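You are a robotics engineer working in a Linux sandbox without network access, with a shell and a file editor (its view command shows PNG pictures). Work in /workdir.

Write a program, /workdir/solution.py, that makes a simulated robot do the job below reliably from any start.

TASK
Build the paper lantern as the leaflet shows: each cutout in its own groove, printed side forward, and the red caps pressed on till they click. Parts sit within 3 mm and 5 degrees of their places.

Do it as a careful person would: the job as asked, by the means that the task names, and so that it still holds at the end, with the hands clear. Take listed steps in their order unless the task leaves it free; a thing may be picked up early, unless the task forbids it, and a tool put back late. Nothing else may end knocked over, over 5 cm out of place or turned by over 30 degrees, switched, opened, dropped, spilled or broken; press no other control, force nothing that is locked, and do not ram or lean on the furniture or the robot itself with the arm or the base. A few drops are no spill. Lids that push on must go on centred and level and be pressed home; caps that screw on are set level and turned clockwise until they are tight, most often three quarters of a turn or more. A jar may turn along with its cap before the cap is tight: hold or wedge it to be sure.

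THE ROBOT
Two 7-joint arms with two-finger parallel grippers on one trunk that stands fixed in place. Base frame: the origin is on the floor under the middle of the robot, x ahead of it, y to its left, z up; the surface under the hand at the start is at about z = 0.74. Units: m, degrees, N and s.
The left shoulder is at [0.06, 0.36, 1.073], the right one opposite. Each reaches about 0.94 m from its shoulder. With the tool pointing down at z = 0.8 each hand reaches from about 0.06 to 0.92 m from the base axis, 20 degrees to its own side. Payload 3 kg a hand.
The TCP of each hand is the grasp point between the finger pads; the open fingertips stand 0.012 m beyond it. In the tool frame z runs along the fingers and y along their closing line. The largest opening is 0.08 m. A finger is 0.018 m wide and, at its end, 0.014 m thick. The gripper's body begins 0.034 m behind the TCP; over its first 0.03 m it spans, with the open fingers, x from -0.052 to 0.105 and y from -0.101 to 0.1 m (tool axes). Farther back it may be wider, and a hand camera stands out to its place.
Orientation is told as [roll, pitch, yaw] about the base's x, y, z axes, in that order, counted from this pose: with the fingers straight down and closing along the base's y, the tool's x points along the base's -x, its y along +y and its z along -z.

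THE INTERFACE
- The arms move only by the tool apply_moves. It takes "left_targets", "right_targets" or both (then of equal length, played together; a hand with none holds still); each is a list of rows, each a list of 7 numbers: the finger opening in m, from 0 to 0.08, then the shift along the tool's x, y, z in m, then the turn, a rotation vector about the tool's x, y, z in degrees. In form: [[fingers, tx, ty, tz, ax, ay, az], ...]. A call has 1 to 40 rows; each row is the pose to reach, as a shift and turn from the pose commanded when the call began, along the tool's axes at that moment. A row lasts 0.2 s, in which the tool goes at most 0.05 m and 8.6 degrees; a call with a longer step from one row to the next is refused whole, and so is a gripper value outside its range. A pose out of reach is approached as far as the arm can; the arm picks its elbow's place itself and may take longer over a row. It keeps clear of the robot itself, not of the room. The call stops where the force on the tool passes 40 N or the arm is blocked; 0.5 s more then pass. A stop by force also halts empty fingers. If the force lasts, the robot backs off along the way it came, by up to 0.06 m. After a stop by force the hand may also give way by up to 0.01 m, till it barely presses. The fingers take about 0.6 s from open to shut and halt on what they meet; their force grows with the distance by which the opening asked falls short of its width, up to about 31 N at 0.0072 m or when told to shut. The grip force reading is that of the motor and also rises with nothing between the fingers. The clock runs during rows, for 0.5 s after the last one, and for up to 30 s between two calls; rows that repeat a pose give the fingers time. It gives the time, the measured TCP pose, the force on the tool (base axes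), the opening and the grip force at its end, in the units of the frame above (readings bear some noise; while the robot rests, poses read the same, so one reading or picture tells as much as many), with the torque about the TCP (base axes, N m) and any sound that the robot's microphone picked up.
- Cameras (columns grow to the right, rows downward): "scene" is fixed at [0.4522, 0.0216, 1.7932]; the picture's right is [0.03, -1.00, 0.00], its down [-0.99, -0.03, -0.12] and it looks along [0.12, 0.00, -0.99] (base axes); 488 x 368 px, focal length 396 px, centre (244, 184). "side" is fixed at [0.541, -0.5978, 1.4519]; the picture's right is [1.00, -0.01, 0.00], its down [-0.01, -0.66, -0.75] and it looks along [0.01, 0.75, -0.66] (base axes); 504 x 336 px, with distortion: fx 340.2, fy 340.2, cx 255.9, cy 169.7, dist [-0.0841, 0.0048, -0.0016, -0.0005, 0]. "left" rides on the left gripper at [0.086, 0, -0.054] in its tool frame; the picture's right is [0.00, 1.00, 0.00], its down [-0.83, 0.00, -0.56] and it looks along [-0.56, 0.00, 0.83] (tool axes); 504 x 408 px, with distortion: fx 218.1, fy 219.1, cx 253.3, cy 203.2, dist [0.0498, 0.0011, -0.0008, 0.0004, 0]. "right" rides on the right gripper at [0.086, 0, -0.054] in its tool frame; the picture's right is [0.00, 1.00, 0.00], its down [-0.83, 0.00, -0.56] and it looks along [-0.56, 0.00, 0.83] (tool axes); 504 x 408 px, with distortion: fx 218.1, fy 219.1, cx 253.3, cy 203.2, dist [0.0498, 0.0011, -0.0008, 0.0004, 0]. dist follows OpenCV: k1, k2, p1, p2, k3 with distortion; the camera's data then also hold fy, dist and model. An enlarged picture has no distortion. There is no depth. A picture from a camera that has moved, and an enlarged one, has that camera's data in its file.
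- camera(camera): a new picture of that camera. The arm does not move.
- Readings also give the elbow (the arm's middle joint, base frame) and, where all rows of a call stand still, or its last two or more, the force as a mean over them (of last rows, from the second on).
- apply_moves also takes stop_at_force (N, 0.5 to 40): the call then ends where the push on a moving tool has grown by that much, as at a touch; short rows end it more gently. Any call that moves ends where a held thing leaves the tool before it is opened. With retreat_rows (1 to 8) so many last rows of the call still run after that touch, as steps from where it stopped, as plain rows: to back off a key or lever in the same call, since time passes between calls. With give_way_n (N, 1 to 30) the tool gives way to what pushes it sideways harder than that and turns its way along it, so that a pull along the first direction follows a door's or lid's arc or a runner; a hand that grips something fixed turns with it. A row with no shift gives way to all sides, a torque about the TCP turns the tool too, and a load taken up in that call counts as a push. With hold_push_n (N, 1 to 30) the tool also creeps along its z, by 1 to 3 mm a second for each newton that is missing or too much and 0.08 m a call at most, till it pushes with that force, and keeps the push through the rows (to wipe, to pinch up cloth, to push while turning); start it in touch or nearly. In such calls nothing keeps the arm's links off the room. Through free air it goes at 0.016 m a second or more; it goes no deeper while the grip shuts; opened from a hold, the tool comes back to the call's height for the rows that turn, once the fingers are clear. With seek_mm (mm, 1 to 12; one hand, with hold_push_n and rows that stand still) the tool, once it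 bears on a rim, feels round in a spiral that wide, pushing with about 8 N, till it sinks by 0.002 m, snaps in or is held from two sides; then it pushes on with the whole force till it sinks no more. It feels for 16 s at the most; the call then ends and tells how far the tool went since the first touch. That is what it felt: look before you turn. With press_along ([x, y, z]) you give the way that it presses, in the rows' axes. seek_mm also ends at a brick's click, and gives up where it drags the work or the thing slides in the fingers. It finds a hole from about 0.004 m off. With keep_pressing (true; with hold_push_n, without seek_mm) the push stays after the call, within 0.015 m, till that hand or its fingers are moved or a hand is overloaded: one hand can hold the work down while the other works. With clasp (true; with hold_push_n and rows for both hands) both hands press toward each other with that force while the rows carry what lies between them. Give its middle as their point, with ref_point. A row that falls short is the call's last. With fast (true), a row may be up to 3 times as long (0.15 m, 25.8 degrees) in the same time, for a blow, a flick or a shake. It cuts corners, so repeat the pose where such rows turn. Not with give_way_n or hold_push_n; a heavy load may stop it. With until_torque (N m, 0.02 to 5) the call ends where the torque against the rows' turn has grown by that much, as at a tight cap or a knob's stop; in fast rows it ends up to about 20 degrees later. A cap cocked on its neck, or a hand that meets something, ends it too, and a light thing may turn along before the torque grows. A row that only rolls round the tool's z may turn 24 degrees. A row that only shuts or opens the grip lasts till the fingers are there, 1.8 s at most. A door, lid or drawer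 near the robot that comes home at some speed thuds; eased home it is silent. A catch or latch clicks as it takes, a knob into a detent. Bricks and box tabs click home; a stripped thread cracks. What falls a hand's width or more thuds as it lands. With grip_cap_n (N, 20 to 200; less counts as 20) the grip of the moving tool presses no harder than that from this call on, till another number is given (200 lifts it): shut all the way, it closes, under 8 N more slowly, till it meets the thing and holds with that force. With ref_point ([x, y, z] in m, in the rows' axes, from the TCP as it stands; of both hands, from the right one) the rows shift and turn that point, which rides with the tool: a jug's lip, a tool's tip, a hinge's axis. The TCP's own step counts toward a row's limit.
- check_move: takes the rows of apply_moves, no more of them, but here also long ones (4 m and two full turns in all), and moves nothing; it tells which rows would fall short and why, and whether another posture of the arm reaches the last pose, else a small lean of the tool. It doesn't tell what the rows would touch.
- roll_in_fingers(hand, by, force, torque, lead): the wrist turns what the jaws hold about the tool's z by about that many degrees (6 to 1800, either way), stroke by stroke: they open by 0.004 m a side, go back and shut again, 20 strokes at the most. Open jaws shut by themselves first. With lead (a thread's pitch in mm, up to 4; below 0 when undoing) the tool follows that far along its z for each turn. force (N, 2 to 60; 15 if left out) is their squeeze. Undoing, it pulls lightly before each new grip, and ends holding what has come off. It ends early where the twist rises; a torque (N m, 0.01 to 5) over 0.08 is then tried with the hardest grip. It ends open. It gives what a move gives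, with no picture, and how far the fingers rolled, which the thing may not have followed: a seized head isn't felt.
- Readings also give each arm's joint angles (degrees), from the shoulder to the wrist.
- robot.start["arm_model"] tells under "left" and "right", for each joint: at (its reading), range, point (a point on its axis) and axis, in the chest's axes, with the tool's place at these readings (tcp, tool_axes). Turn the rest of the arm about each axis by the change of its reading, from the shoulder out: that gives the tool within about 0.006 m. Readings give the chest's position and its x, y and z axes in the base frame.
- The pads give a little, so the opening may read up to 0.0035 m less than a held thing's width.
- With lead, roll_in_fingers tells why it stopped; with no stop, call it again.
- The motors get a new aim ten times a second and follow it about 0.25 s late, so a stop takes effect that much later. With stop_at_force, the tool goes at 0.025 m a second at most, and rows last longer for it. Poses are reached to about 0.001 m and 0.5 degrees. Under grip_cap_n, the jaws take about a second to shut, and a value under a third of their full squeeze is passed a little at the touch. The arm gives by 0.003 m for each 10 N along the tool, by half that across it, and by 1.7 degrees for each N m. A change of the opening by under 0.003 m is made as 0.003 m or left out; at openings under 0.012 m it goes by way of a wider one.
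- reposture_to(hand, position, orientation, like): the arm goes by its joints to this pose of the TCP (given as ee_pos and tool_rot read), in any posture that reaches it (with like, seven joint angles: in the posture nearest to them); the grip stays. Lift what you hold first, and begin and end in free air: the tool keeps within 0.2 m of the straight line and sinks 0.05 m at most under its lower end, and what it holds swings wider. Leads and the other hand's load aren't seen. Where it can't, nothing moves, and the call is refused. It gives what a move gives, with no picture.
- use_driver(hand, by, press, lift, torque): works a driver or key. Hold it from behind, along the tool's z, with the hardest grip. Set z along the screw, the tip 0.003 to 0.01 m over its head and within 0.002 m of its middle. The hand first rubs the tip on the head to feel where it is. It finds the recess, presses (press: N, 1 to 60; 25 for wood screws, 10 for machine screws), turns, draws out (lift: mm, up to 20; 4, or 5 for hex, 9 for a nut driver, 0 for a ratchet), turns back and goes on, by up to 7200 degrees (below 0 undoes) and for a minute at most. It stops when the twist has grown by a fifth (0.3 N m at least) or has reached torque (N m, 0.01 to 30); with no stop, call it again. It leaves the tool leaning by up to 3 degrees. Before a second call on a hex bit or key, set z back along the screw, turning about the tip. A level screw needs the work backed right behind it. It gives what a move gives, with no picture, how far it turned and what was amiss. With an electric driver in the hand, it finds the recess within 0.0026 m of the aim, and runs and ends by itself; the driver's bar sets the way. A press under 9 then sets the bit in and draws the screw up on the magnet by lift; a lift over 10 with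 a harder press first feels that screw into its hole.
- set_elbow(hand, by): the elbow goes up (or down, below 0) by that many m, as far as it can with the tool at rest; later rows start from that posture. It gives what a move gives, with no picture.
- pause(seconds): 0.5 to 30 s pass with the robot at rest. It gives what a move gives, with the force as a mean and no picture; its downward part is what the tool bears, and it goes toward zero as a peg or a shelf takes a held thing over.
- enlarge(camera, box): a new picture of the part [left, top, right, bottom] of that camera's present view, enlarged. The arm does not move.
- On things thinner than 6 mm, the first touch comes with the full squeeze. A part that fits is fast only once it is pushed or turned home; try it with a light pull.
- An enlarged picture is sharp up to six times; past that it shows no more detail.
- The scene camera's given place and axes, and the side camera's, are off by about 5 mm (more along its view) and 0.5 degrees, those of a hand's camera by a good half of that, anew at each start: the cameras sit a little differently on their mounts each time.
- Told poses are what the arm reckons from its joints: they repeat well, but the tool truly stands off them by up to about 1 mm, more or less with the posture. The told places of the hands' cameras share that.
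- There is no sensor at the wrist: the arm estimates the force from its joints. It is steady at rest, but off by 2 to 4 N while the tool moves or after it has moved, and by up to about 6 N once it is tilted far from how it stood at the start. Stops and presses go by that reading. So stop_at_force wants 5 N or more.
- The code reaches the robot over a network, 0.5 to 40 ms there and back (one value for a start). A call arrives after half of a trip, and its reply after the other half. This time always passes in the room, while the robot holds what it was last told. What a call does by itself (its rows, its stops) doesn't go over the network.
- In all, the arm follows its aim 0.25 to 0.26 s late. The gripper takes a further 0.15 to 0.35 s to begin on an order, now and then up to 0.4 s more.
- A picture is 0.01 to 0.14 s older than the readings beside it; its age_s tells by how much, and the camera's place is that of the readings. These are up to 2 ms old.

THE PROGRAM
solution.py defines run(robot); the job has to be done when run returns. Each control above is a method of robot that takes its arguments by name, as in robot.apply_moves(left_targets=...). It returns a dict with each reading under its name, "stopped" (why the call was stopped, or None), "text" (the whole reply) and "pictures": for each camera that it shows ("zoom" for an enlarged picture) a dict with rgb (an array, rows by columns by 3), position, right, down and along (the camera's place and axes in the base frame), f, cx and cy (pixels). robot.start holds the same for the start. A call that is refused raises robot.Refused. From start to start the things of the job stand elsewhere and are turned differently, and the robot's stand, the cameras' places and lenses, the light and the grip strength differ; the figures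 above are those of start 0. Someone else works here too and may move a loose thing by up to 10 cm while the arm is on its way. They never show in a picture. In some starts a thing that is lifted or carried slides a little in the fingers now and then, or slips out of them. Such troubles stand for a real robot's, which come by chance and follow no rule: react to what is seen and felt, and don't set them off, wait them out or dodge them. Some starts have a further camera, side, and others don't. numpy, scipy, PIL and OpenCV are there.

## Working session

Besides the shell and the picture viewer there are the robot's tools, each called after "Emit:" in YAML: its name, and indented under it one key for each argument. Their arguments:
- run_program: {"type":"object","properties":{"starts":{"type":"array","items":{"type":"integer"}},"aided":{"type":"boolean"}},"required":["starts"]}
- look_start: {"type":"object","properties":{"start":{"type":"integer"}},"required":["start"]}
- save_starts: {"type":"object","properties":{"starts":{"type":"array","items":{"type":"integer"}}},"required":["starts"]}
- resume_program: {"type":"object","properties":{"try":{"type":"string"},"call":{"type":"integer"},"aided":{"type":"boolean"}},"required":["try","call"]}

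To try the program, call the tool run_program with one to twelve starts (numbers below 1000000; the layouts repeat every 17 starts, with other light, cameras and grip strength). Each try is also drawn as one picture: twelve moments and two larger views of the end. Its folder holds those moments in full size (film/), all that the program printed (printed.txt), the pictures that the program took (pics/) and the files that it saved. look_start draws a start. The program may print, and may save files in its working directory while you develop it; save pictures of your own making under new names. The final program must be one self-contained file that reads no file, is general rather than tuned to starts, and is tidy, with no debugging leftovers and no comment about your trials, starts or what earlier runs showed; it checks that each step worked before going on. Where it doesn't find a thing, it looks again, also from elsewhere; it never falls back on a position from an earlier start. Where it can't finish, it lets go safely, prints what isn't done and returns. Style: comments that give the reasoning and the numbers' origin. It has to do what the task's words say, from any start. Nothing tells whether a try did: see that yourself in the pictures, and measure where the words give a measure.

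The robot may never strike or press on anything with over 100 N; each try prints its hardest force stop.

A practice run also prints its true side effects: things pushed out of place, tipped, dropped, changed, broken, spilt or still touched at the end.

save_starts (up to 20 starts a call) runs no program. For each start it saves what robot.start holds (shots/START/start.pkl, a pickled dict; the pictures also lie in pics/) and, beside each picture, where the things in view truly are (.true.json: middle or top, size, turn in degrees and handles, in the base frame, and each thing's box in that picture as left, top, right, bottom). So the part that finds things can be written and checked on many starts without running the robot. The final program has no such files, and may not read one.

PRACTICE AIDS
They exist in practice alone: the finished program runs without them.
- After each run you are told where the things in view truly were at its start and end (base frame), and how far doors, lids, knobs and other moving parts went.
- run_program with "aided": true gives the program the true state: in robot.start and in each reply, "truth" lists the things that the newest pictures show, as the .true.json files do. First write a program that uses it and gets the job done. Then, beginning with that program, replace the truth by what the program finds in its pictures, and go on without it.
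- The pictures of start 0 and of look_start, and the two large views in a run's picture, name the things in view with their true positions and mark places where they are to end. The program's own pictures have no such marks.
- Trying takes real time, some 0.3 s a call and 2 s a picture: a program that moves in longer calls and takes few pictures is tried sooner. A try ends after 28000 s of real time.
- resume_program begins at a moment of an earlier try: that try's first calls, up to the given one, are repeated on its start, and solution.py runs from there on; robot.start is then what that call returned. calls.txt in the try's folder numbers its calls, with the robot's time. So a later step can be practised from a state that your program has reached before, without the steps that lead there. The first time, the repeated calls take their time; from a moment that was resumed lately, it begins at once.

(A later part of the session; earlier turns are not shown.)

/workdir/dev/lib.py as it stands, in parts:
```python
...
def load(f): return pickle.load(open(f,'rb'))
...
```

```bash
cd /workdir; cat src/55_finder.py src/58_planner.py
```

```text
# ----------------------------------------------------------------------------------------------
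# Finding the things
# ----------------------------------------------------------------------------------------------

# Shares of red and green in each card's colour.
CARD_COLOURS = {"diffuser": (0.36, 0.34), "star": (0.52, 0.39), "mountain": (0.19, 0.34), "forest": (0.14, 0.46),
                "village": (0.69, 0.19), "fir": (0.24, 0.48), "gate": (0.50, 0.34)}
# Camera places (hand, x, y) that cover the arms' reach; the later ones look behind tall things.
STATIONS = (("right", 0.58, -0.33), ("left", 0.58, 0.36), ("right", 0.55, -0.05), ("left", 0.62, 0.10),
            ("right", 0.66, -0.45), ("left", 0.66, 0.50), ("right", 0.40, -0.20), ("left", 0.40, 0.25))


class Finder:
    def __init__(self, bench):
        self.bench = bench

    def overviews(self):
        """Views from high above: from three stations first, then from one more each time."""
        views = []
        for side, x, y in STATIONS:
            hand = getattr(self.bench, side)
            self.bench.travel(hand, eye_pose(np.array([x, y, TABLE + 0.45]), 0, 17))
            views.append(hand.look())
            if len(views) >= 3:
                yield views

    def survey(self):
        """Find all that isn't known, looking from further stations while something is missing."""
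        bench = self.bench
        for views in self.overviews():
            if not bench.frame:
                self.find_frame(PlanView(views))
                if not bench.frame:
                    continue
                self.calibrate()
            plan = PlanView(views)
            if not bench.mat:
                self.find_mat(plan)
            self.find_stands(plan)
            self.find_loose(plan)
            if not self.missing():
                return
        raise Trouble("not found: " + ", ".join(self.missing()))

    def missing(self):
        names = [b.name for b in self.bench.parts] + [b.name for b in (self.bench.frame, self.bench.mat) if b]
        wanted = ("frame", "mat", "roof", "tealight", "tealight", "cap", "cap", *CARD_ORDER)
        return list((collections.Counter(wanted) - collections.Counter(names)).elements())

    def frame_in(self, view, T):
        """The frame as one picture has it, near this pose. The camera may be 10 mm off where it is told to sit."""
        frame = Body(FRAME, T, name="frame")
        snap([view], frame, grid_moves(spread(16, 2), spread(16, 2), spread(8, 4), about_z=spread(3, 3)), 1.2)
        snap([view], frame, grid_moves(spread(3, 1), spread(3, 1), spread(4, 2), about_z=spread(2, 1)), 0.5)
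        frame.outlines = fit([view], [frame.loosen((6, 6, 5, 1, 1, 3))], reaches=(2.5, 1.5, 0.8, 0.4))
        return frame

    def find_frame(self, plan):
        for T in plan.search(FRAME, ON_MAT, range(0, 360, 4), 3):
            view = self.bench.look_at(Body(FRAME, T, name="frame"), distance=0.32)
            frame = self.frame_in(view, T)
            if frame.support > 0.65:
                self.bench.frame, frame.colour = frame, colour_in(view, frame)
                return

    def calibrate(self):
        """Find how the cameras truly sit on the hands: so that the frame stands in one place
        from whichever side it is seen, and the fingers where they are."""
        bench, frame = self.bench, self.bench.frame
        marks = Body(finger_marks(WIDE_OPEN / 2 / MM), np.eye(4), hand=True)
        seen_at = {}
        for hand in sorted(bench.hands, key=lambda h: gap(h.T, frame.T)[0]):
            own = Body(FRAME, upright(*frame.T[:2, 3], ON_MAT, heading(frame.T)), (9, 9, 2, 0.4, 0.4, 3))
            toward = frame.T[:3, 3] - hand.shoulder
            yaws = np.degrees(np.arctan2(toward[1], toward[0])) + np.array([0, -80, 80])
            views = [bench.look_at(frame, 25, yaw + spread(10, 10), [hand], 0.30) for yaw in yaws]
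            fingers = hand.look(apply(hand.T, marks.shape.bounds))
            fingers.blockers = []
            free = [hand.mount] + [v.carrier.loosen(POSTURE) for v in views]
            for _ in range(3):    # a picture that misled in one round is set right by the better camera of the next
                outlines = [self.frame_in(view, own.T).outlines[0] for view in views]
                for outline in outlines:
                    outline.body = own
                for reach in (30, 15, 8, 4, 2):
                    solve(outlines, [own, *free], reach * MM)
                fit([*views, fingers], [own, marks], reaches=(3, 2, 1, 0.5), also_free=free)
                if own.support > 0.85 and marks.support > 0.6:
                    break
            seen_at[hand] = own.T
        # Each arm stands off its told poses by its own millimetre or so. Let them meet in the middle.
        middle = np.mean([T[:3, 3] for T in seen_at.values()], 0)
        for hand, T in seen_at.items():
            hand.base = pose(middle - T[:3, 3])
            frame.loosen(FLAT, hand.base @ T)

    def find_mat(self, plan):
        bench = self.bench
        mat = Body(MAT, plan.search(MAT, TABLE, np.arange(0, 180, 1.5), 1)[0], (8, 8, 1, 0.1, 0.1, 2), name="mat")
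        fit(plan.views, [mat], bench.bodies(), (6, 3, 2))
        if mat.support > 0.5:
            # The leaflet stands 25 mm behind the mat and leans back by 20 degrees. Keep out of all that strip.
            away = upright(*mat.T[:3, 3], heading(mat.T) + 180 * (mat.T[0, 1] < 0))
            steps = [box(-500, 500, 180 + 0.36 * z, 400, 0, z + 10, False) for z in range(0, 260, 10)]
            bench.mat, bench.keep_out = mat, Body(Shape(steps), away)
            bench.keep_out.colour = (170, 162, 150)    # white paper, as the hands' cameras show it

    def find_stands(self, plan):
        bench = self.bench
        if len(bench.stands) == 2:
            return
        loaded = {n: joined([(STANDS[n], np.eye(4))] + [(CARD, T) for T in slot_places(n)]) for n in STANDS}
        tried = [s.T for s in bench.stands]
        for T in plan.search(loaded[3], ON_MAT, range(0, 180, 3), 40):
            if len(bench.stands) == 2 or len(tried) == 5:
                break
            if any(gap(T, other)[0] < 0.12 for other in tried) or not self.is_free(T):
                continue
            tried.append(T)
            T = T @ upright(0, 0, 0, 180 * (T[0, 1] < 0))    # its y away from the robot
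            view = bench.look_at(Body(loaded[4], T, name="stand"), 38, [heading(T) + 90])
            for count in (4, 3):    # three slots would fit a part of four
                if self.read_stand(view, Body(loaded[count], T), count):
                    break
        if len(bench.stands) == 2:
            cards = [p for p in bench.parts if p.kind is CARDS]
            distances = np.linalg.norm([[shares(c.colour) - CARD_COLOURS[n] for n in CARD_ORDER] for c in cards], axis=2)
            for i, j in zip(*linear_sum_assignment(distances ** 2)):
                cards[i].name = CARD_ORDER[j]

    def read_stand(self, view, whole, count):
        """Fit a stand and its cards, and note each card's colour and printed side."""
        bench = self.bench
        for _ in range(2):
            snap([view], whole, grid_moves(spread(8, 2), spread(64, 2), about_z=spread(1.5, 1.5)), 1.2, bench.bodies())
        stand = Body(STANDS[count], whole.T, FLAT, name="stand")
        cards = [Part(CARDS, whole.T @ T, "card") for T in slot_places(count)]
        for card in cards:
            snap([view], card, grid_moves(about_x=spread(4, 0.4)), 0.5, [stand, *cards])
            card.loosen((3, 1.5, 1, 3, 0.3, 1)).stand = stand
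        fit([view], [stand, *cards], bench.bodies(), (3, 2, 1, 0.5))
        if min(b.support for b in [stand, *cards]) < 0.7:
            return False
        x, z = np.meshgrid(np.arange(-70, 70, 0.3), np.arange(CARD_HEIGHT - 7.5, CARD_HEIGHT - 1.5, 0.3))
        for card in cards:
            bar = sample(view.smooth, view.project(apply(card.T, np.dstack([x, 0 * x - 1, z]) * MM))[0])
            card.colour, light = np.median(bar, (0, 1)), bar.mean(2)
            # The print's snow stands out of the top bar by 14 % or more, the grain of a blank face by 3 %.
            card.blank = np.percentile(light - ndimage.median_filter(light, 15), 99.5) < 0.06 * light.mean()
        # The diffuser is blank on both sides. It counts as facing like the others.
        for card in cards:
            if np.linalg.norm(shares(card.colour) - CARD_COLOURS["diffuser"]) < 0.07:
                card.blank = np.mean([other.blank for other in cards if other is not card]) > 0.5
        for card, slot in zip(cards, slot_places(count)):
            card.slot = slot @ upright(0, 0, 0, 180 * card.blank)
            card.loosen(CARDS.slack, stand.T @ card.slot)
        stand.colour = colour_in(view, stand, cards)
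        bench.stands.append(stand)
        bench.parts += cards
        return True

    def search(self, part, likely):
        """Find a part that was dropped or moved, however it lies: near its last place, then further off.
        Till then it keeps its last pose, so that the hands stay as high as it can stand."""
        bench, others = self.bench, self.bench.bodies(part)
        spot = np.r_[part.middle[:2], ON_MAT + 0.05]
        place = Body(Shape([box(-120, 120, -120, 120, -50, 30)]), pose(spot), name=part.name)
        far = 0.3 if part.kind in (CARDS, ROOFS) else 0.7    # round things roll
        rounds = ((views, far) for views in itertools.islice(self.overviews(), 0, None, 2))
        for views, reach in itertools.chain([(bench.look_around(part, place, 0.38), 0.17)], rounds):
            for T in hunt(views, part, others, spot, reach, likely)[:2] if views else ():
                twin = Body(part.shape, T, name=part.name)
                if twin.middle[0] < 0.2 or not TABLE - 0.01 < twin.middle[2] < TABLE + 0.25:
                    continue
                close = bench.look_around(part, twin, 0.3)
                if close and self.pin_down(close, part, twin, others, likely):
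                    # Nothing lies in the table or the mat, whatever the pictures make of it.
                    points = apply(twin.T, part.shape.skin)
                    sunk = np.median(np.sort(points[:, 2] - Room([bench.mat], TABLE).heights(points))[:9])
                    part.loosen(part.kind.slack, shifted(twin.T, UP * np.clip(-sunk, 0, 2 * MM))).stand = None
                    if part.kind is CARDS:
                        bench.note_slot(part)
                    return
        raise Trouble(f"the {part.name} can't be found")

    def pin_down(self, views, part, twin, others, likely=()):
        """Bring the twin to the part's pose in close views, by its colour and then by its edges. Where some
        of it lies in shadow, its colour leads further astray. False if it isn't there."""
        fits = []
        for T in part.look_alikes(hunt(views, part, others, twin.middle, 0.06, [twin.T, *likely])[0]):
            for slack, reaches in ((4, (4, 2, 1, 0.6)), (15, (12, 8, 8, 4, 4, 2, 1, 0.6))):
                fits.append(Body(part.shape, T, (slack,) * 3 + (3 * slack,) * 3, name=part.name))
                fit(views, fits[-1:], [b for b in others if b.shape is not CARD], reaches)
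        best = max(fits, key=lambda body: body.seen * (body.support - 0.55))
        twin.T = best.T
        return best.support > 0.6 and best.seen >= 40

    def follow(self, body):
        """Find the frame or a stand, with what sits in it, near where it was."""
        bench, was = self.bench, body.T
        whole = joined([(b.shape, inverse(was) @ b.T) for b in [body, *bench.riders(body)]])
        for views in self.overviews():
            places = PlanView(views).search(whole, ON_MAT, heading(was) + spread(60, 3), 30)
            for T in [T for T in places if gap(T, was)[0] < 0.16][:3]:
                bench.put(body, T)
                view = bench.look_at(Body(whole, T, name=body.name), 30, distance=0.32, through=body)
                twin = Body(whole, T)
                moves = grid_moves(spread(14, 2), spread(14, 2), about_z=spread(3, 1.5))
                snap([view], twin, moves, 1.2, bench.bodies(body, *bench.riders(body)))
                bench.put(body, twin.T)
                if bench.refit([view], body, 3, FLAT):
                    return
            bench.put(body, was)
        raise Trouble(f"the {body.name} can't be found")

    def is_free(self, T):
        """Whether no known thing, bar the mat, stands at this place."""
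        return self.bench.room().margin(np.array([[*T[:2, 3], ON_MAT + 3 * MM]]), False) > 0

    def red_spots(self, plan):
        """Places of red spots of a cap's size, the reddest first."""
        spots = []
        for view in plan.views:
            image, covered = plan.redrawn(view, ON_MAT + 8 * MM)
            r, g, b = np.moveaxis(image, -1, 0)
            redness = (r - 2 * g + b) / (r + 10) * (r > b) * covered    # 0.7 for a cap, about 0 for wood
            count, _, stats, centres = cv2.connectedComponentsWithStats((redness > 0.3).astype(np.uint8))
            for area, centre in zip(stats[1:, cv2.CC_STAT_AREA] * (plan.CELL / MM) ** 2, centres[1:, ::-1]):
                top = np.r_[plan.CORNER + centre * plan.CELL, ON_MAT + 8 * MM]
                if 60 < area < 700 and view.visible(top[None], self.bench.bodies(self.bench.mat))[0]:
                    spots.append((abs(area - 330), upright(*top)))
        return [T for _, T in sorted(spots, key=lambda spot: spot[0])]

    def find_loose(self, plan):
        """The roof, tealights and caps. Each candidate has to bear a close look."""
        bench = self.bench
        for kind, name in ((ROOFS, "roof"), (TEALIGHTS, "tealight"), (CAPS, "cap")):
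            if name not in self.missing():
                continue
            if kind is CAPS:
                places = self.red_spots(plan)
            elif kind is ROOFS:
                places = plan.search(ROOF, ON_MAT - 3 * MM, range(0, 180, 4), 12)
            else:
                places = plan.search(Shape(lines=circle(0, 0, 20, 18.5)), ON_MAT - 3 * MM, [0], 12)
            tried = []
            for T in places:
                if name not in self.missing() or len(tried) == 4:
                    break
                if self.is_free(T) and all(gap(T, other)[0] > 0.015 for other in tried):
                    tried.append(T)
                    part = Part(kind, upright(*T[:2, 3], bench.floor_under(T), heading(T)), name)
                    if self.examine(part):
                        bench.parts.append(part)

    def examine(self, part):
        """Look closely at a loose part from two sides. It may lie aslant on the mat's edge."""
        bench = self.bench
        slack = {ROOFS: (4, 4, 4, 4, 4, 2), TEALIGHTS: (4, 4, 4, 15, 15, 0.01), CAPS: (4, 4, 4, 3, 3, 0.01)}[part.kind]
        first = bench.look_at(part, 20, distance=0.24)
        if part.kind is not CAPS:
            tilts = spread(4, 2) if part.kind is ROOFS else spread(24, 8)
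            moves = grid_moves(spread(10, 2), spread(10, 2), spread(4, 4), about_x=tilts, about_y=tilts)
            snap([first], part, moves, 1.5, bench.bodies())
        if not bench.refit([first], part, 10, slack):
            return False
        yaw = heading(first.carrier.T @ pose(rotation=FINGERS_DOWN))
        second = bench.look_at(part, 25, [yaw + a for a in (-120, -90, -60, 60, 90, 120)], distance=0.24)
        fit([first, second], [part.loosen(slack)], bench.bodies(), (5, 4))
        found = bench.refit([first, second], part, 0, slack)
        part.loosen(part.kind.slack).colour = colour_in(first, part)
        return found


# ----------------------------------------------------------------------------------------------
# Choosing the hand and the grip
# ----------------------------------------------------------------------------------------------

# grasp: the tool's pose in the part's axes; width: mm between the pads; odd: the part has to be taken anew.
Plan = collections.namedtuple("Plan", "part hand grasp width odd")
CROWDING = {0: np.inf, 2: 8.0, 4: 4.0, 8: 1.0, 14: 0.0}    # cost of each margin (mm)
APPROACH = (0, 0.02, 0.04)    # the hand comes along its fingers; 40 mm back, they are clear of the part
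MEETING = np.array([0.45, 0.0, 1.1])    # where the hands meet: midway between the arms, well above all


def opening_for(part, width):
    """How far the fingers open (m) to take a part where it is so wide (mm). A card's window leaves less room."""
    return (width + (part.kind.room if width == part.kind.width else 12)) * MM


def letting_go(kind, held):
    """How far above its seat a part is let go. The fingers don't fit between the cards, so a
    card slides the last bit of its groove, from where the fingertips are 1.5 mm above them."""
    if kind is not CARDS:
        return 0.0
    tips = apply(inverse(held), np.array([[-9, 0, FINGERTIP], [9, 0, FINGERTIP]]) * MM)
    return (CARD_HEIGHT + 1.5) * MM - tips[:, 2].min()


def cheapest(hand, options, room, backs=(0,), limit=np.inf, sequel=None):
    """Of (cost, tool's pose, opening, choice), the best (cost, choice) under the limit, with strain and crowding
    added, and what `sequel(choice, limit)` says the next step would cost."""
    least, best = limit, None
    for cost, T, opening, choice in sorted(options, key=lambda option: option[0]):
        if cost >= least:
            break
        cost += hand.strain(T)
        if cost < least:
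            cost += max(CROWDING[room.clearance(hand, backed(T, back), opening)] for back in backs)
        if cost < least and sequel:
            cost += sequel(choice, least - cost)
        if cost < least:
            least, best = cost, choice
    return (np.inf, None) if best is None else (least, best)


class Planner:
    def __init__(self, bench):
        self.bench = bench

    def best_seat(self, hand, kind, held, seats, room, limit=np.inf):
        options = []
        for seat in seats:
            T = self.bench.frame.T @ seat @ inverse(held)
            cost = hand.strain(shifted(T, UP * (kind.entry + 14) * MM))
            options.append((cost, shifted(T, UP * letting_go(kind, held)), (kind.width + 9) * MM, seat))
        return cheapest(hand, options, room, limit=limit)

    def plan(self, parts, seats):
        """The easiest way to take one of these parts: such that it can go straight to one of these seats, else at all."""
        plan = self.direct(parts, seats) or self.odd(parts, seats)
        if not plan:
            raise Trouble(f"neither hand can get hold of the {parts[0].name}")
        return plan

    def direct(self, parts, seats):
        least, best = np.inf, None
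        for part in parts:
            kind, room, opening = part.kind, self.bench.room(part), opening_for(part, part.kind.width)
            for (grip, cost), hand in itertools.product(sorted(kind.grips, key=lambda g: g[1]), self.bench.hands):
                cost += gap(hand.T, part.T)[0]
                options = [(c, part.T @ turned @ grip, opening, turned @ grip) for turned, c in kind.turns]
                taking, grasp = cheapest(hand, options, room, APPROACH, least - cost)
                if grasp is not None:
                    setting, seat = self.best_seat(hand, kind, inverse(grip), seats, room, least - cost - taking)
                    if seat is not None:
                        least, best = cost + taking + setting, Plan(part, hand, grasp, kind.width, False)
        return best

    def odd(self, parts, seats):
        least, best = np.inf, None
        for part, hand in itertools.product(parts, self.bench.hands):
            # The fingers point down or level, and steeply if they can.
            options = [(cost + 3 * (1 + T[2, 2]), T, opening_for(part, width), Plan(part, hand, G, width, True))
                       for G, cost, width in part.odd_grips() if (T := part.T @ G)[2, 2] < 0.1]
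            final = part.kind is CARDS and self.final_grips(self.bench.other(hand), seats)
            sequel = final and (lambda plan, limit: self.meeting(hand, inverse(plan.grasp), final, 15, limit)[0])
            cost, plan = cheapest(hand, options, self.bench.room(part), APPROACH, least, sequel)
            if plan:
                least, best = cost, plan
        return best

    def final_grips(self, hand, seats):
        """(Cost, grip) of the grips with which a hand can set a card in, best first."""
        room = self.bench.room()
        grips = [(cost + self.best_seat(hand, CARDS, inverse(G), seats, room)[0], G) for G, cost in CARDS.grips]
        return sorted(grips, key=lambda grip: grip[0])

    def meeting(self, giver, held, grips, margin, limit=np.inf):
        """How the other hand can take a card out of this one with one of these grips, keeping so many mm off:
        the cost, the giver's pose and the grip."""
        taker, best = self.bench.other(giver), (limit, None, None)
        for cost, grip in grips:
            beside = held @ grip    # the taker in the giver's axes
            if cost >= best[0] or not 50 < angle_between(beside[:3, 2], UP) < 170:
                continue
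            skin = apply(beside, hand_skin(11)[::4])
            apart = min(gripper_shape(16).outside(skin).min(), HAND_REST.outside(skin).min()) / MM
            if apart < margin:
                continue
            # The two tools make a V, each coming from its own side. It may lean toward the robot and be turned.
            middle, across = unit(UP + beside[:3, 2]), unit(UP - beside[:3, 2])
            axes = np.column_stack([middle, across, np.cross(middle, across)])
            for lean, spin in itertools.product((0, 30, 60), (0, -25, 25, -50, 50)):
                R = turn((0, 90 - lean, 0)) @ turn((spin + 90 + 90 * giver.sign, 0, 0)) @ axes.T
                T = pose(MEETING - R @ beside[:3, 3] / 2, R)
                total = cost + 0.2 * max(0, 30 - apart) + (lean + abs(spin)) / 40
                for hand, V in [(giver, T), (taker, T @ beside), *((taker, V) for V in card_viewpoints(T, held, grip))]:
                    total += hand.strain(V) / 2 if total < best[0] else 0
                if total < best[0]:
                    best = (total, T, grip)
        return best

    def standing_place(self, hand):
        """The tool's pose that sets its part down on a free spot, as nearly upright as the hand can."""
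        bench, part, room = self.bench, hand.held, self.bench.room()
        radius = np.linalg.norm(part.shape.bounds[0, :2]) + 0.04    # room for open fingers all round
        disc = np.array([(x, y, 0) for x in spread(1, 0.1) for y in spread(1, 0.1) if np.hypot(x, y) <= 1]) * radius
        # On the mat or just in front of it: other people's things stand further out.
        mat = apply(bench.mat.T, MAT.bounds)
        spots = [np.array([x, y, 0]) for x in np.arange(mat[:, 0].min() - 0.1, 0.72, 0.02)
                 for y in np.arange(mat[:, 1].min() + 0.04, mat[:, 1].max() - 0.04, 0.02)]
        spots = [p + UP * room.heights(p[None]) for p in spots if np.ptp(room.heights(p + disc)) == 0]
        spots = sorted((p for p in spots if p[2] < ON_MAT + MM), key=lambda p: np.linalg.norm(p - (0.52, 0.2 * hand.sign, 0)))
        options = []
        for tilt, yaw in itertools.product(spread(60, 10), range(0, 360, 20)):
            R = turn((0, 0, yaw)) @ turn(tilt * part.T[1, :3]) @ inverse(part.T)[:3, :3]    # tilted about the closing line
            points = apply(pose(rotation=R) @ part.T, part.shape.skin)
            options += [(0.3 * abs(tilt) + i / 5, T := pose(spot - (*points.mean(0)[:2], points[:, 2].min()), R),
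                         opening_for(part, part.kind.width), T) for i, spot in enumerate(spots[:30:3])]
        return cheapest(hand, options, room, APPROACH)[1]

    def way_out(self, hand):
        """The direction in which to draw a card that lay anyhow: it may be wedged, or hooked on a pin."""
        room, normal = self.bench.room(), (hand.T @ hand.held.T)[:3, 1]
        points = apply(hand.T, np.vstack([apply(hand.held.T, hand.held.patches()[0]), hand_skin(1)[::8]]))
        ways = [UP, unit(UP - 0.95 * normal * normal[2]), unit(UP + normal * np.sign(normal[2]))]
        return min(ways, key=lambda way: sum(np.sum((p := points + d * way)[:, 2] < room.heights(p) - 2 * MM)
                                             for d in np.arange(0.005, 0.06, 0.005)))


def card_viewpoints(T, held, grip):
    """From where the taker looks at a card in the giver's hand (at T): aslant from the side away from it, then edge-on."""
    grasp = T @ held @ grip
    away = np.sign(grasp[:3, 1] @ T[:3, 2]) or 1
    return [backed(grasp @ pose(rotation=turn((35 * away, 0, 0))), 0.17), backed(grasp, 0.1)]
```

```bash
cd /workdir; cat src/60_builder.py
```

```text
# ----------------------------------------------------------------------------------------------
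# Building
# ----------------------------------------------------------------------------------------------

ALIGNED = 0.6    # degrees. Any turn of the tool misses by about 0.3, so a smaller error is only made up for by a shift


def in_frame(x, y, z, yaws):
    return [upright(x * MM, y * MM, z * MM, yaw) for yaw in yaws]


def between_pads(part, held):
    """The pads turn a part square to them and bring it to the middle."""
    axis = held[:3, 1] if part.kind is CARDS else held[:3, 2]
    squared = (0, np.sign(axis[1]), 0) if part.kind is CARDS else axis * (1, 0, 1)
    held = pose(rotation=swing(axis, unit(squared))) @ held
    return shifted(held, (0, -held[1, 3], 0))


class Builder:
    def __init__(self, robot):
        self.bench = Bench(robot)
        self.finder, self.planner = Finder(self.bench), Planner(self.bench)

    # -- Taking a part

    def take(self, plan):
        bench, part, hand = self.bench, plan.part, plan.hand
        corners = apply(part.T, part.shape.bounds)
        astray = part.kind is CARDS and not part.stand    # edge-on it would tell less than the search has
        bench.rise(hand)
        hand.opening = opening_for(part, plan.width)
        bench.travel(hand, shifted(backed(part.T @ plan.grasp, APPROACH[-1]), UP * 0.05))
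        views = [] if astray else [hand.look(corners)]
        for body in filter(None, (part.stand, part)):
            if views and not bench.refit(views, body, 6):
                raise Trouble(f"the {body.name} isn't where it was", body)
        if not hand.move(backed(part.T @ plan.grasp, APPROACH[-1]), rest=2, stop_at_force=TOUCH):
            raise Trouble(f"something is in the way above the {part.name}", part)
        if views:
            views.append(hand.look(corners))
            if not (bench.refit(views[-1:], part, enough=0.55) and bench.refit(views, part)):
                raise Trouble(f"the {part.name} isn't where it was", part.stand or part)
        self.close_on(plan)
        part.rested_at = hand.T @ part.T
        if astray:
            hand.move(shifted(hand.T, 0.06 * self.planner.way_out(hand)), step=0.005, give_way_n=TOUCH)
        bench.rise(hand)

    def close_on(self, plan):
        """Go the last bit along the fingers and shut them on the part."""
        part, hand, grasp = plan.part, plan.hand, plan.part.T @ plan.grasp
        arrived = hand.move(backed(grasp, 0.025))
        if plan.width != part.kind.width:
            # Across a bar: till it lies on the middle of the pads, or the fingertips touch what it lies on.
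            # They mustn't bear on that while they shut, for they would jam.
            if not hand.move(backed(grasp, -7 * MM), step=0.002, stop_at_force=5):
                hand.move(backed(hand.T, 0.4 * MM), rest=1)
            arrived = (inverse(grasp) @ hand.T)[2, 3] > -3 * MM
        else:
            arrived = arrived and hand.move(grasp, rest=2, stop_at_force=TOUCH)
        if arrived:
            hand.set_opening(0.0)
        # The pads give by up to 3.5 mm. On nothing they read 0.2 to 0.9 mm.
        if not arrived or not plan.width - 4 < hand.width / MM < plan.width + 2.5:
            hand.set_opening(opening_for(part, plan.width))
            hand.move(backed(grasp, APPROACH[-1]), step=0.01)
            raise Trouble(f"the fingers {'missed' if arrived else 'met something at'} the {part.name}", part)
        held = inverse(hand.reading()) @ part.T
        part.loosen(part.kind.slack, between_pads(part, held) if plan.width == part.kind.width else held)
        part.hand, part.stand, part.seat, part.shown, part.odd_grip = hand, None, None, False, plan.odd
        hand.held, hand.held_width = part, hand.width

    # -- Taking it anew, if it can't be set in as it is held

    def stand_up(self, hand):
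        """Set the held part down on a free spot."""
        part, T = hand.held, self.planner.standing_place(hand)
        if T is None:
            raise Trouble(f"there is no free spot for the {part.name}")
        self.bench.travel(hand, T)
        hand.move(shifted(T, UP * 0.02))
        hand.move(shifted(T, UP * -3 * MM), step=0.005, stop_at_force=TOUCH)
        hand.forget_load()
        hand.set_opening(opening_for(part, part.kind.width))
        hand.move(backed(hand.T, APPROACH[-1]), step=0.01)
        return part

    def hand_over(self, giver, seats):
        """Pass a card to the other hand, which takes it by its top bar."""
        bench, card, taker = self.bench, giver.held, self.bench.other(giver)
        for _ in range(3):
            _, T, grip = self.planner.meeting(giver, card.T, self.planner.final_grips(taker, seats), 8)
            if T is None:
                raise Trouble(f"the {taker.side} hand can't take the {card.name} over")
            bench.travel(giver, T)
            expected = giver.T @ card.T
            corners, views = apply(expected, 1.4 * CARD.bounds - 0.4 * CARD.bounds.mean(0)), []
            taker.opening = WIDE_OPEN
            for viewpoint in card_viewpoints(giver.T, card.T, grip):
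                bench.travel(taker, viewpoint, alone=False)
                views.append(taker.look(corners))
            views.append(giver.look(corners))
            views[-1].blockers = []
            twin = Body(CARD, expected, name=card.name)
            card.T = expected
            seen = self.finder.pin_down(views, card, twin, giver.bodies() + bench.bodies())
            card.T = inverse(giver.reading()) @ (twin.T if seen else expected)
            distance, angle = gap(twin.T @ grip, expected @ grip)
            if seen and distance < 0.025 and angle < 15:
                break
            self.step_back(taker)
        else:
            raise Trouble(f"the {card.name} can't be made out in the fingers")
        taker.opening = opening_for(card, CARDS.width)
        held, card.T = card.T, twin.T
        try:
            taker.move(backed(twin.T @ grip, APPROACH[-1]), rest=2)
            self.close_on(Plan(card, taker, grip, CARDS.width, False))
        except Trouble as trouble:
            card.T = held
            self.step_back(taker)
            raise Trouble(str(trouble))
        giver.held = None
        giver.set_opening(giver.held_width + 12 * MM)
        self.step_back(giver)
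        return taker

    def step_back(self, hand):
        """Out from the meeting of the hands, and so far to the side that it can swing freely."""
        clear = backed(hand.T, 0.07)
        hand.move(clear, shifted(clear, (0, 0.12 * hand.sign, 0)), step=0.02)
        self.bench.park(hand)

    # -- Watching the part in the fingers. It can only slide between the pads: along x, along z and about y

    def measure_load(self, hand, view):
        """Check the held part against its pose at the grasp (`prior`), and search for it if it has slid."""
        part = hand.held
        view.blockers.remove(part)
        # The depth of a small thing shows poorly in one picture, so the grasp's pose counts for much.
        twin = Body(joined([(part.shape, part.prior)]), np.eye(4), (0.7, 0.4, 0.4, 0.5, 1, 0.5), hand, part.name)
        fit([view], [twin], reaches=(1.2, 0.8, 0.4))
        if twin.support < 0.7:
            for reach, step, blur in ((12, 1.5, 0.9), (1.5, 0.5, 0.3)):
                moves = grid_moves(spread(reach / 2, step), z=spread(reach, step), about_y=spread(2 * reach, 2 * step))
                snap([view], twin, moves, blur)
            fit([view], [twin.loosen((2, 0.4, 2, 0.5, 4, 0.5))], reaches=(1.5, 1, 0.6, 0.4))
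            if twin.support < 0.6:
                raise Trouble(f"the {part.name} can't be made out in the fingers")
            part.loosen(part.slack, twin.T @ part.prior)
        else:
            part.T = twin.T @ part.prior

    def card_in_place(self, hand, view):
        """The hand's camera sees its card edge-on: all that tells is where the near end's two corners are."""
        card = hand.held
        view.blockers.remove(card)
        x = np.sign((inverse(card.T) @ MOUNT)[0, 3]) * CARD_HALF
        lines = [((x, y - 0.2, z), (x, y + 0.2, z)) for y in (-0.4, 0, 0.4) for z in (0, CARD_HEIGHT)]
        corners = Body(Shape(lines=lines), card.prior, (0.6, 0.01, 0.6, 0.01, 0.2, 0.01), hand, "corners")
        # Black out all of another hue than the card's end, so that edges behind it don't pass for its corners.
        own = sample(view.smooth, view.project(apply(view.place(corners), [(x * MM, 0, CARD_HEIGHT / 2 * MM)]))[0])
        unlike = np.linalg.norm((tint(view.smooth) - tint(own))[..., :2], axis=2, keepdims=True)
        view.smooth *= np.clip(2 - unlike / 3, 0, 1)
        fit([view], [corners], reaches=(1.5, 0.8))
        card.T = corners.T
        return corners.support > 0.8

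    def show_card(self, hand):
        """Hold the card before the other hand's camera, which sees its face and so how it has slid."""
        bench, card = self.bench, hand.held
        other = bench.other(hand)
        other.opening = WIDE_OPEN
        bench.travel(hand, pose((0.42, 0.06 * hand.sign, 1.08), FINGERS_DOWN))
        bench.travel(other, eye_pose(np.array([0.42, 0.30 * other.sign, 1.17]), -90 * other.sign, -20), alone=False)
        twin = Body(joined([(CARD, card.T)]), hand.reading(), name=card.name)
        view = other.look(apply(twin.T, twin.shape.bounds), margin=25)
        holder = hand.bodies()
        for reach, step, blur in ((16, 2, 1.5), (2, 0.5, 0.5)):
            snap([view], twin, grid_moves(spread(reach / 2, step), z=spread(reach, step),
                                          about_y=spread(1.25 * reach, step)), blur, holder)
        fit([view], [twin.loosen((3, 0.7, 3, 0.2, 2, 0.2))], holder, (2, 1, 0.6))
        if twin.support < 0.6:
            raise Trouble(f"the {card.name} can't be made out in the fingers")
        card.loosen(card.slack, between_pads(card, inverse(hand.reading()) @ twin.T @ card.T))

    # -- Setting it in

    def sight(self, hand, seat, reach=0.0):
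        """Measure the frame and the held part in the same pictures, so that the camera's errors cancel."""
        bench, part, frame = self.bench, hand.held, self.bench.frame
        load = apply(hand.T @ part.T, part.shape.bounds)
        views = [hand.look(np.vstack([load, apply(frame.T, FRAME.bounds)]))]
        if part.kind is CARDS:
            end = np.sign((inverse(part.T) @ MOUNT)[0, 3])
            near = np.array([[end * CARD_HALF, 0, 0], [end * CARD_HALF, 0, CARD_HEIGHT]]) * MM
            views.append(hand.look(apply(hand.T @ part.T, near), 25))
        else:
            views.append(hand.look(np.vstack([load, apply(frame.T @ seat, part.shape.bounds)]), 25))
        self.locate_frame(views, reach)
        if part.kind is not CARDS:
            self.measure_load(hand, views[-1])
        elif not self.card_in_place(hand, views[-1]) and not part.shown:
            before = part.prior
            self.show_card(hand)
            # If it hasn't slid, its corners just don't show against what lies behind them.
            distance, angle = gap(before, part.prior)
            if distance < 2 * MM and angle < 0.7:
                part.loosen(part.slack, before).shown = True
            return False
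        return True

    def locate_frame(self, views, reach):
        bench = self.bench
        if not bench.refit(views, bench.frame, reach, FLAT, 0.55):
            raise Trouble("the frame isn't where it was", bench.frame)

    def above(self, hand, seat, height, aside=0.0):
        """The tool's pose that holds its part so many mm over the seat, and aside along the cards."""
        place, held = self.bench.frame.T @ pose((aside * MM, 0, height * MM)) @ seat, hand.held.T
        if gap(hand.T @ held, place)[1] > ALIGNED:
            return place @ inverse(held)
        return shifted(hand.T, place[:3, 3] - (hand.T @ held)[:3, 3])

    def aim(self, hand, seats):
        """Bring the held part to 6 mm over the place where it enters the frame, and say which seat that is."""
        bench, part = self.bench, hand.held
        seat, far, height = None, True, part.kind.entry + 6
        for _ in range(10):
            if far:
                seat = self.planner.best_seat(hand, part.kind, part.T, seats, bench.room())[1]
                if seat is None:
                    part.odd_grip = True
                    raise Trouble(f"the {hand.side} hand can't bring the {part.name} to its place")
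                bench.travel(hand, self.above(hand, seat, height))
            elif not hand.move(self.above(hand, seat, height), rest=2, stop_at_force=TOUCH):
                raise Trouble(f"something is in the way above the {part.name}'s place")
            far = not self.sight(hand, seat, 6 * far)
            distance, angle = gap(hand.T, self.above(hand, seat, height))
            if not far and distance < 1.5 * MM and angle < ALIGNED:
                return seat
        raise Trouble(f"the {part.name} can't be lined up")

    def set_in(self, hand, seats, aside):
        """Lower the held part onto its seat and let go."""
        bench, part, kind = self.bench, hand.held, hand.held.kind
        seat = self.aim(hand, seats)
        end = letting_go(kind, part.T) / MM
        hand.move(self.above(hand, seat, kind.entry + 5, aside), rest=1)
        # All but the cards go on till they touch down. A cap rubs on its pin, so it may push harder.
        hand.clicks = 0
        hand.move(self.above(hand, seat, end - 3 * (kind is not CARDS), aside), step=0.005,
                  stop_at_force=2 * TOUCH if kind is CAPS else TOUCH)
        short = (inverse(bench.frame.T @ seat) @ hand.reading() @ part.T)[2, 3] / MM - end
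        if short > (5 if kind is CAPS else 2.5):
            part.shown = False    # the knock may have turned it in the fingers
            hand.move(shifted(hand.T, UP * (kind.entry + 6 - end - short) * MM), step=0.01)
            raise Trouble(f"the {part.name} caught {short:.0f} mm short of its seat")
        if kind is CAPS and not hand.clicks:
            hand.move(hand.T, rest=8, hold_push_n=25)
        hand.forget_load()
        part.seat, part.T, part.clicked = seat, bench.frame.T @ seat, hand.clicks > 0
        hand.set_opening(max(kind.width + 9, 14) * MM)
        return part

    # -- Checking, and pressing home what isn't

    def seated(self, part):
        """Look whether a part that was let go sits at its place: aslant across the cards, so that its height shows."""
        bench, frame = self.bench, self.bench.frame
        close = bench.look_at(part, 25, heading(frame.T) + np.array([60, 90, 120, 240, 270, 300]), distance=0.25)
        hand = next(h for h in bench.hands if h.mount is close.mount)
        self.locate_frame([close, hand.look(apply(frame.T, FRAME.bounds))], 3)
        place = frame.T @ part.seat
        part.loosen(part.kind.slack, place)
        found = bench.refit([close], part, 0, enough=0.6)
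        seen, part.T = part.T, place
        return found and gap(seen, place)[0] < 3 * MM and angle_between(seen[:3, 2], place[:3, 2]) < 4

    def press(self, part, force):
        """Push on the top of a part in the frame with shut fingertips."""
        bench = self.bench
        top = bench.frame.T @ part.seat @ pose((0, 0, part.shape.bounds[:, 2].max() + FINGERTIP * MM))
        poses = [top @ tool_at(0, 0, spin, 0) for spin in range(0, 360, 30)]
        _, hand, T = min(((h.strain(T) + gap(h.T, T)[0], h, T) for h in bench.hands for T in poses), key=lambda o: o[0])
        bench.rise(hand)
        hand.opening, hand.clicks = 0.0, 0
        bench.travel(hand, shifted(T, UP * 0.03))
        hand.move(shifted(T, UP * -2 * MM), step=0.005, stop_at_force=TOUCH)
        hand.move(hand.T, rest=10, hold_push_n=force)
        part.clicked |= hand.clicks > 0
        hand.move(shifted(hand.T, UP * 0.04))

    def confirm(self, part):
        """Make sure of a part that has been set in. If it isn't there after all, it counts as lost."""
        if part.kind is CAPS and not part.clicked:
            self.press(part, 30)
        if not self.seated(part):
            if part.kind is not TEALIGHTS:    # whose top is its flame
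                self.press(part, 10)
            if not self.seated(part):
                raise Trouble(f"the {part.name} doesn't sit in its place", part)
        if part.kind is CAPS and not part.clicked:
            raise Trouble("the cap didn't click")

    # -- The leaflet's steps

    def find_again(self, body, seats):
        """Look for a thing that was dropped or moved. A part may even have fallen into its place."""
        if not isinstance(body, Part):
            return self.finder.follow(body)
        frame, body.seat = self.bench.frame, None
        self.finder.search(body, [body.rested_at, *(frame.T @ seat for seat in seats[::9])])
        for seat in seats:
            off = inverse(frame.T @ seat) @ body.T
            if np.hypot(*off[:2, 3]) < 3 * MM and off[2, 3] < body.kind.entry / 2 * MM and np.linalg.norm(rotvec(off)) < 7:
                body.seat = seat

    def bring(self, name, seats, aside):
        """Go on with whatever it takes next to get a part of this name into one of the seats."""
        bench = self.bench
        hand = next((h for h in bench.hands if h.held), None)
        if not hand:
            plan = self.planner.plan([p for p in bench.parts if p.name == name and p.seat is None], seats)
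            self.take(plan)
            hand = plan.hand
        if hand.held.odd_grip and hand.held.kind is CARDS:
            hand = self.hand_over(hand, seats)
        elif hand.held.odd_grip:
            raise Trouble(f"the {name} had to be set down to be taken anew", self.stand_up(hand))
        return self.set_in(hand, seats, aside)

    def install(self, name, seats):
        """Bring one part of this name to one of those seats that are free. After a trouble, go on from what is left."""
        taken = [p.seat for p in self.bench.parts if p.name == name and p.seat is not None]
        seats = [s for s in seats if all(gap(s, other)[0] > 0.01 for other in taken)]
        part = lost = None
        # A card has 0.9 mm to spare at each end. If it keeps catching, later attempts aim beside the middle.
        for aside in (0, 0, 0, 0, 0.7, -0.7, 0, 1.4, -1.4, 0):
            try:
                if lost:
                    self.find_again(lost, seats)
                    part, lost = lost if isinstance(lost, Part) else part, None
                if not part or part.seat is None:
                    part = self.bring(name, seats, aside)
                return self.confirm(part)
            except Trouble as trouble:
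                print(f"A setback: {trouble}.")
                lost = trouble.lost or lost
        raise Trouble(f"the {name} couldn't be built in")

    def build(self):
        around = range(0, 360, 10)
        rings = [T for s in (-1, 1) for T in in_frame(s * RING_X, RING_Y, FLOOR, around)]
        pins = [T for s in (-1, 1) for T in in_frame(s * PIN_X, 0, WALL_TOP + ROOF_PLATE, around)]
        grooves = [(name, in_frame(0, (3 - i) * GROOVE_PITCH, FLOOR, [0])) for i, name in enumerate(CARD_ORDER)]
        steps = [("tealight", rings)] * 2 + grooves + [("roof", in_frame(0, 0, WALL_TOP, (0, 180)))] + [("cap", pins)] * 2
        try:
            self.finder.survey()
            while steps:
                self.install(*steps[0])
                del steps[0]
            print("The lantern is built.")
        except Trouble as trouble:
            print(f"Stopping, since {trouble}. Not in place: {', '.join(name for name, _ in steps)}.")
        for hand in sorted(self.bench.hands, key=lambda h: not h.held):
            try:
                self.withdraw(hand)
            except Trouble as trouble:
                print(f"The {hand.side} hand isn't clear, since {trouble}.")

    def withdraw(self, hand):
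        """Put back what the hand still holds, and park it."""
        if hand.held:
            back = hand.held.rested_at @ inverse(hand.held.T)
            self.bench.travel(hand, back)
            hand.move(back, step=0.01, stop_at_force=TOUCH)
            hand.forget_load()
            hand.set_opening(hand.held_width + 12 * MM)
        self.bench.park(hand)


def run(robot):
    Builder(robot).build()
```

```bash
cd /workdir; ls shots | tr '\n' ' '; echo; ls runs | tail -30 | tr '\n' ' '; echo; cat dev/t_pin.py; cat dev/sumry.py; python - <<'E'
import json,glob,numpy as np
for s in range(17):
    f=glob.glob(f'shots/{s}/**/*scene*.true.json',recursive=True)
    if not f: continue
    t=json.load(open(f[0]))
    t=t if isinstance(t,list) else t.get('things',t)
    if s==0: print([x['name'] for x in t]); print(t[0])
    print(s,' '.join('%s(%.2f,%.2f)'%(x['name'][:6],*(x.get('centre') or x.get('middle') or x.get('top'))[:2]) for x in t if any(k in x['name'] for k in('tea','cap','roof','mat','leaf','frame','lantern'))))
E
```

```text
0 1 10 11 12 13 14 15 16 2 3 4 5 6 7 8 9 
017_start43 017_start50 017_start7 018_start0 018_start1 018_start10 018_start11 018_start13 018_start14 018_start3 018_start4 018_start5 018_start8 019_start0 020_start5 021_start0 022_start3 023_start0 023_start1 023_start5 024_start0 024_start10 024_start11 025_start2 025_start3 025_start4 026_start12 026_start3 026_start4 026_start6 
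exec(open('/workdir/dev/t_kept.py').read())
ims=[]; _f=fit; LOG=[]
def fit(v,b,*a): r=_f(v,b,*a); LOG.append(b[0]); return r
for tag,h in kept(sys.argv[1]):
    part=body(h['part'],True); V=[view(v) for v in h['views']]; B=[body(b) for b in h['bodies']]
    if len(h['args'])==1:   # old record
        if len(h['args'][0])<3 or h['args'][0][0].shape!=(4,4) or len(h['args'][0])!=3: continue
        likely=h['args'][0]
    elif h['args'][1]>.1: continue
    else: likely=h['args'][2]
    if sys.argv[2:] and str(h['n']) not in sys.argv[2:]: continue
    twin=Body(part.shape,likely[0]); LOG.clear(); t=time.time()
    ok=Finder(None).pin_down(V,part,twin,B,likely[1:])
    tr=min(h['truth'],key=lambda t:np.linalg.norm(twin.middle-t['centre'])) if h['truth'] else None
    print(tag,part.name,ok,'err %.1f tilt %.0f/%s'%(np.linalg.norm(twin.middle-tr['centre'])*1000,angle_between(twin.T[:3,2],UP),tr['tilt']) if tr else '',['%.2f/%d t%.0f'%(b.support,b.seen,angle_between(b.T[:3,2],UP)) for b in sorted(LOG,key=lambda b:-b.seen*(b.support-.55))[:5]],'%.0fs'%(time.time()-t),flush=True)
    ims+=[cv2.resize(i,None,fx=.6,fy=.6,interpolation=cv2.INTER_AREA) for i in show(V[:3],part,twin.T,tag)]
sheet(ims,6,'/workdir/v/a.png')
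"""sumry.py RUNPREFIX [-v]: events of each try"""
import sys,glob,re
for d in sorted(glob.glob('/workdir/runs/'+sys.argv[1]+'*')):
    print('==',d.split('/')[-1]); last=None; fits=[]
    for l in open(d+'/log.txt'):
        l=l.rstrip(); m=re.search(r'fit (\[.*?\]) (\S+) (\d\.\d\d)/(\d+) ',l)
        if m and fits and fits[0][1]==m[1] and m[2]==fits[0][2]: fits.append((int(m[4])*(float(m[3])-.55),m[1],m[2],l)); continue
        if len(fits)>1 and fits[0][1].count(',')>=1 and '-v' in sys.argv and float(l.split()[1])>100:
            b=max(fits)[3]; print(re.sub(r'moved \S.*? at','at',b)[:150])
        fits=[(int(m[4])*(float(m[3])-.55),m[1],m[2],l)] if m else []
        if l[10:]==last or 'slipped' in l and 'TROUBLE' in l and last and 'truth' in last: continue
        if any(k in l for k in ('TROUBLE','DROPPED','INSTALLED','GAVE UP',' truth ','odd True','show_card','end cpu','Error','standing_place','hand_over')) or ' hunt ' in l and '-v' in sys.argv: print(l[:170].replace('battery ','')); last=l[10:]
        elif 'heard' in l and 'snap' not in l or 'out of reach' in l: print(l[:10],l[l.index('->'):][:150])
        elif m and m[2] in('frame',) and float(m[3])<.65 and float(l.split()[1])>100: print(l[:150])
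['lantern frame', 'gate cutout', 'fir cutout', 'village cutout', 'forest cutout', 'mountain cutout', 'star cutout', 'diffuser sheet', 'roof frame', 'battery tealight', 'battery tealight', 'pin cap', 'pin cap', 'card stand', 'project board', 'card stand']
{'name': 'lantern frame', 'centre': [0.642, 0.12, 0.815], 'size': [0.186, 0.172, 0.134], 'yaw': -90.0, 'tilt': 0, 'foot_top_z': [0.748, 0.882], 'box': [166, 123, 246, 190]}
0 lanter(0.64,0.12) roof f(0.53,0.34) batter(0.54,-0.19) batter(0.60,-0.16) pin ca(0.55,-0.06) pin ca(0.70,-0.23)
1 lanter(0.59,0.01) roof f(0.54,0.32) batter(0.53,-0.24) batter(0.53,-0.32) pin ca(0.60,-0.27) pin ca(0.65,-0.26)
2 lanter(0.54,0.06) roof f(0.53,0.29) batter(0.41,-0.12) batter(0.40,-0.23) pin ca(0.58,-0.15) pin ca(0.66,-0.33)
3 lanter(0.59,0.04) roof f(0.54,0.26) batter(0.56,-0.14) batter(0.54,-0.21) pin ca(0.61,-0.21) pin ca(0.65,-0.29)
4 lanter(0.68,0.06) roof f(0.61,0.30) batter(0.57,-0.15) batter(0.65,-0.26) pin ca(0.59,-0.10) pin ca(0.87,-0.23)
5 lanter(0.59,0.02) roof f(0.51,0.23) batter(0.52,-0.26) batter(0.53,-0.14) pin ca(0.53,-0.31) pin ca(0.65,-0.16)
6 lanter(0.60,0.10) roof f(0.56,0.32) batter(0.49,-0.07) batter(0.47,-0.15) pin ca(0.57,-0.07) pin ca(0.76,-0.27)
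7 lanter(0.57,0.04) roof f(0.55,0.32) batter(0.60,-0.21) batter(0.52,-0.20) pin ca(0.61,-0.32) pin ca(0.65,-0.26)
8 lanter(0.64,0.12) roof f(0.51,0.36) batter(0.59,-0.21) batter(0.46,-0.00) pin ca(0.46,-0.06) pin ca(0.71,-0.23)
9 lanter(0.59,0.12) roof f(0.50,0.38) batter(0.57,-0.03) batter(0.39,-0.00) pin ca(0.44,-0.10) pin ca(0.68,-0.20)
10 lanter(0.69,0.12) roof f(0.57,0.35) batter(0.47,-0.05) batter(0.64,-0.07) pin ca(0.48,-0.18) pin ca(0.74,-0.27)
11 lanter(0.55,0.25) roof f(0.56,0.46) batter(0.59,0.05) batter(0.56,-0.02) pin ca(0.56,-0.07) pin ca(0.75,-0.15)
12 lanter(0.64,0.17) roof f(0.55,0.43) batter(0.62,-0.00) batter(0.54,-0.05) pin ca(0.44,-0.03) pin ca(0.70,-0.19)
13 lanter(0.60,0.12) roof f(0.56,0.35) batter(0.52,-0.15) batter(0.61,-0.27) pin ca(0.61,-0.07) pin ca(0.80,-0.29)
14 lanter(0.64,0.07) roof f(0.52,0.30) batter(0.56,-0.09) batter(0.45,-0.17) pin ca(0.54,-0.17) pin ca(0.69,-0.30)
15 lanter(0.64,0.12) roof f(0.55,0.39) batter(0.61,-0.09) batter(0.52,-0.17) pin ca(0.52,-0.10) pin ca(0.73,-0.21)
16 lanter(0.58,0.11) roof f(0.55,0.34) batter(0.53,-0.08) batter(0.47,-0.20) pin ca(0.55,-0.03) pin ca(0.65,-0.23)
```

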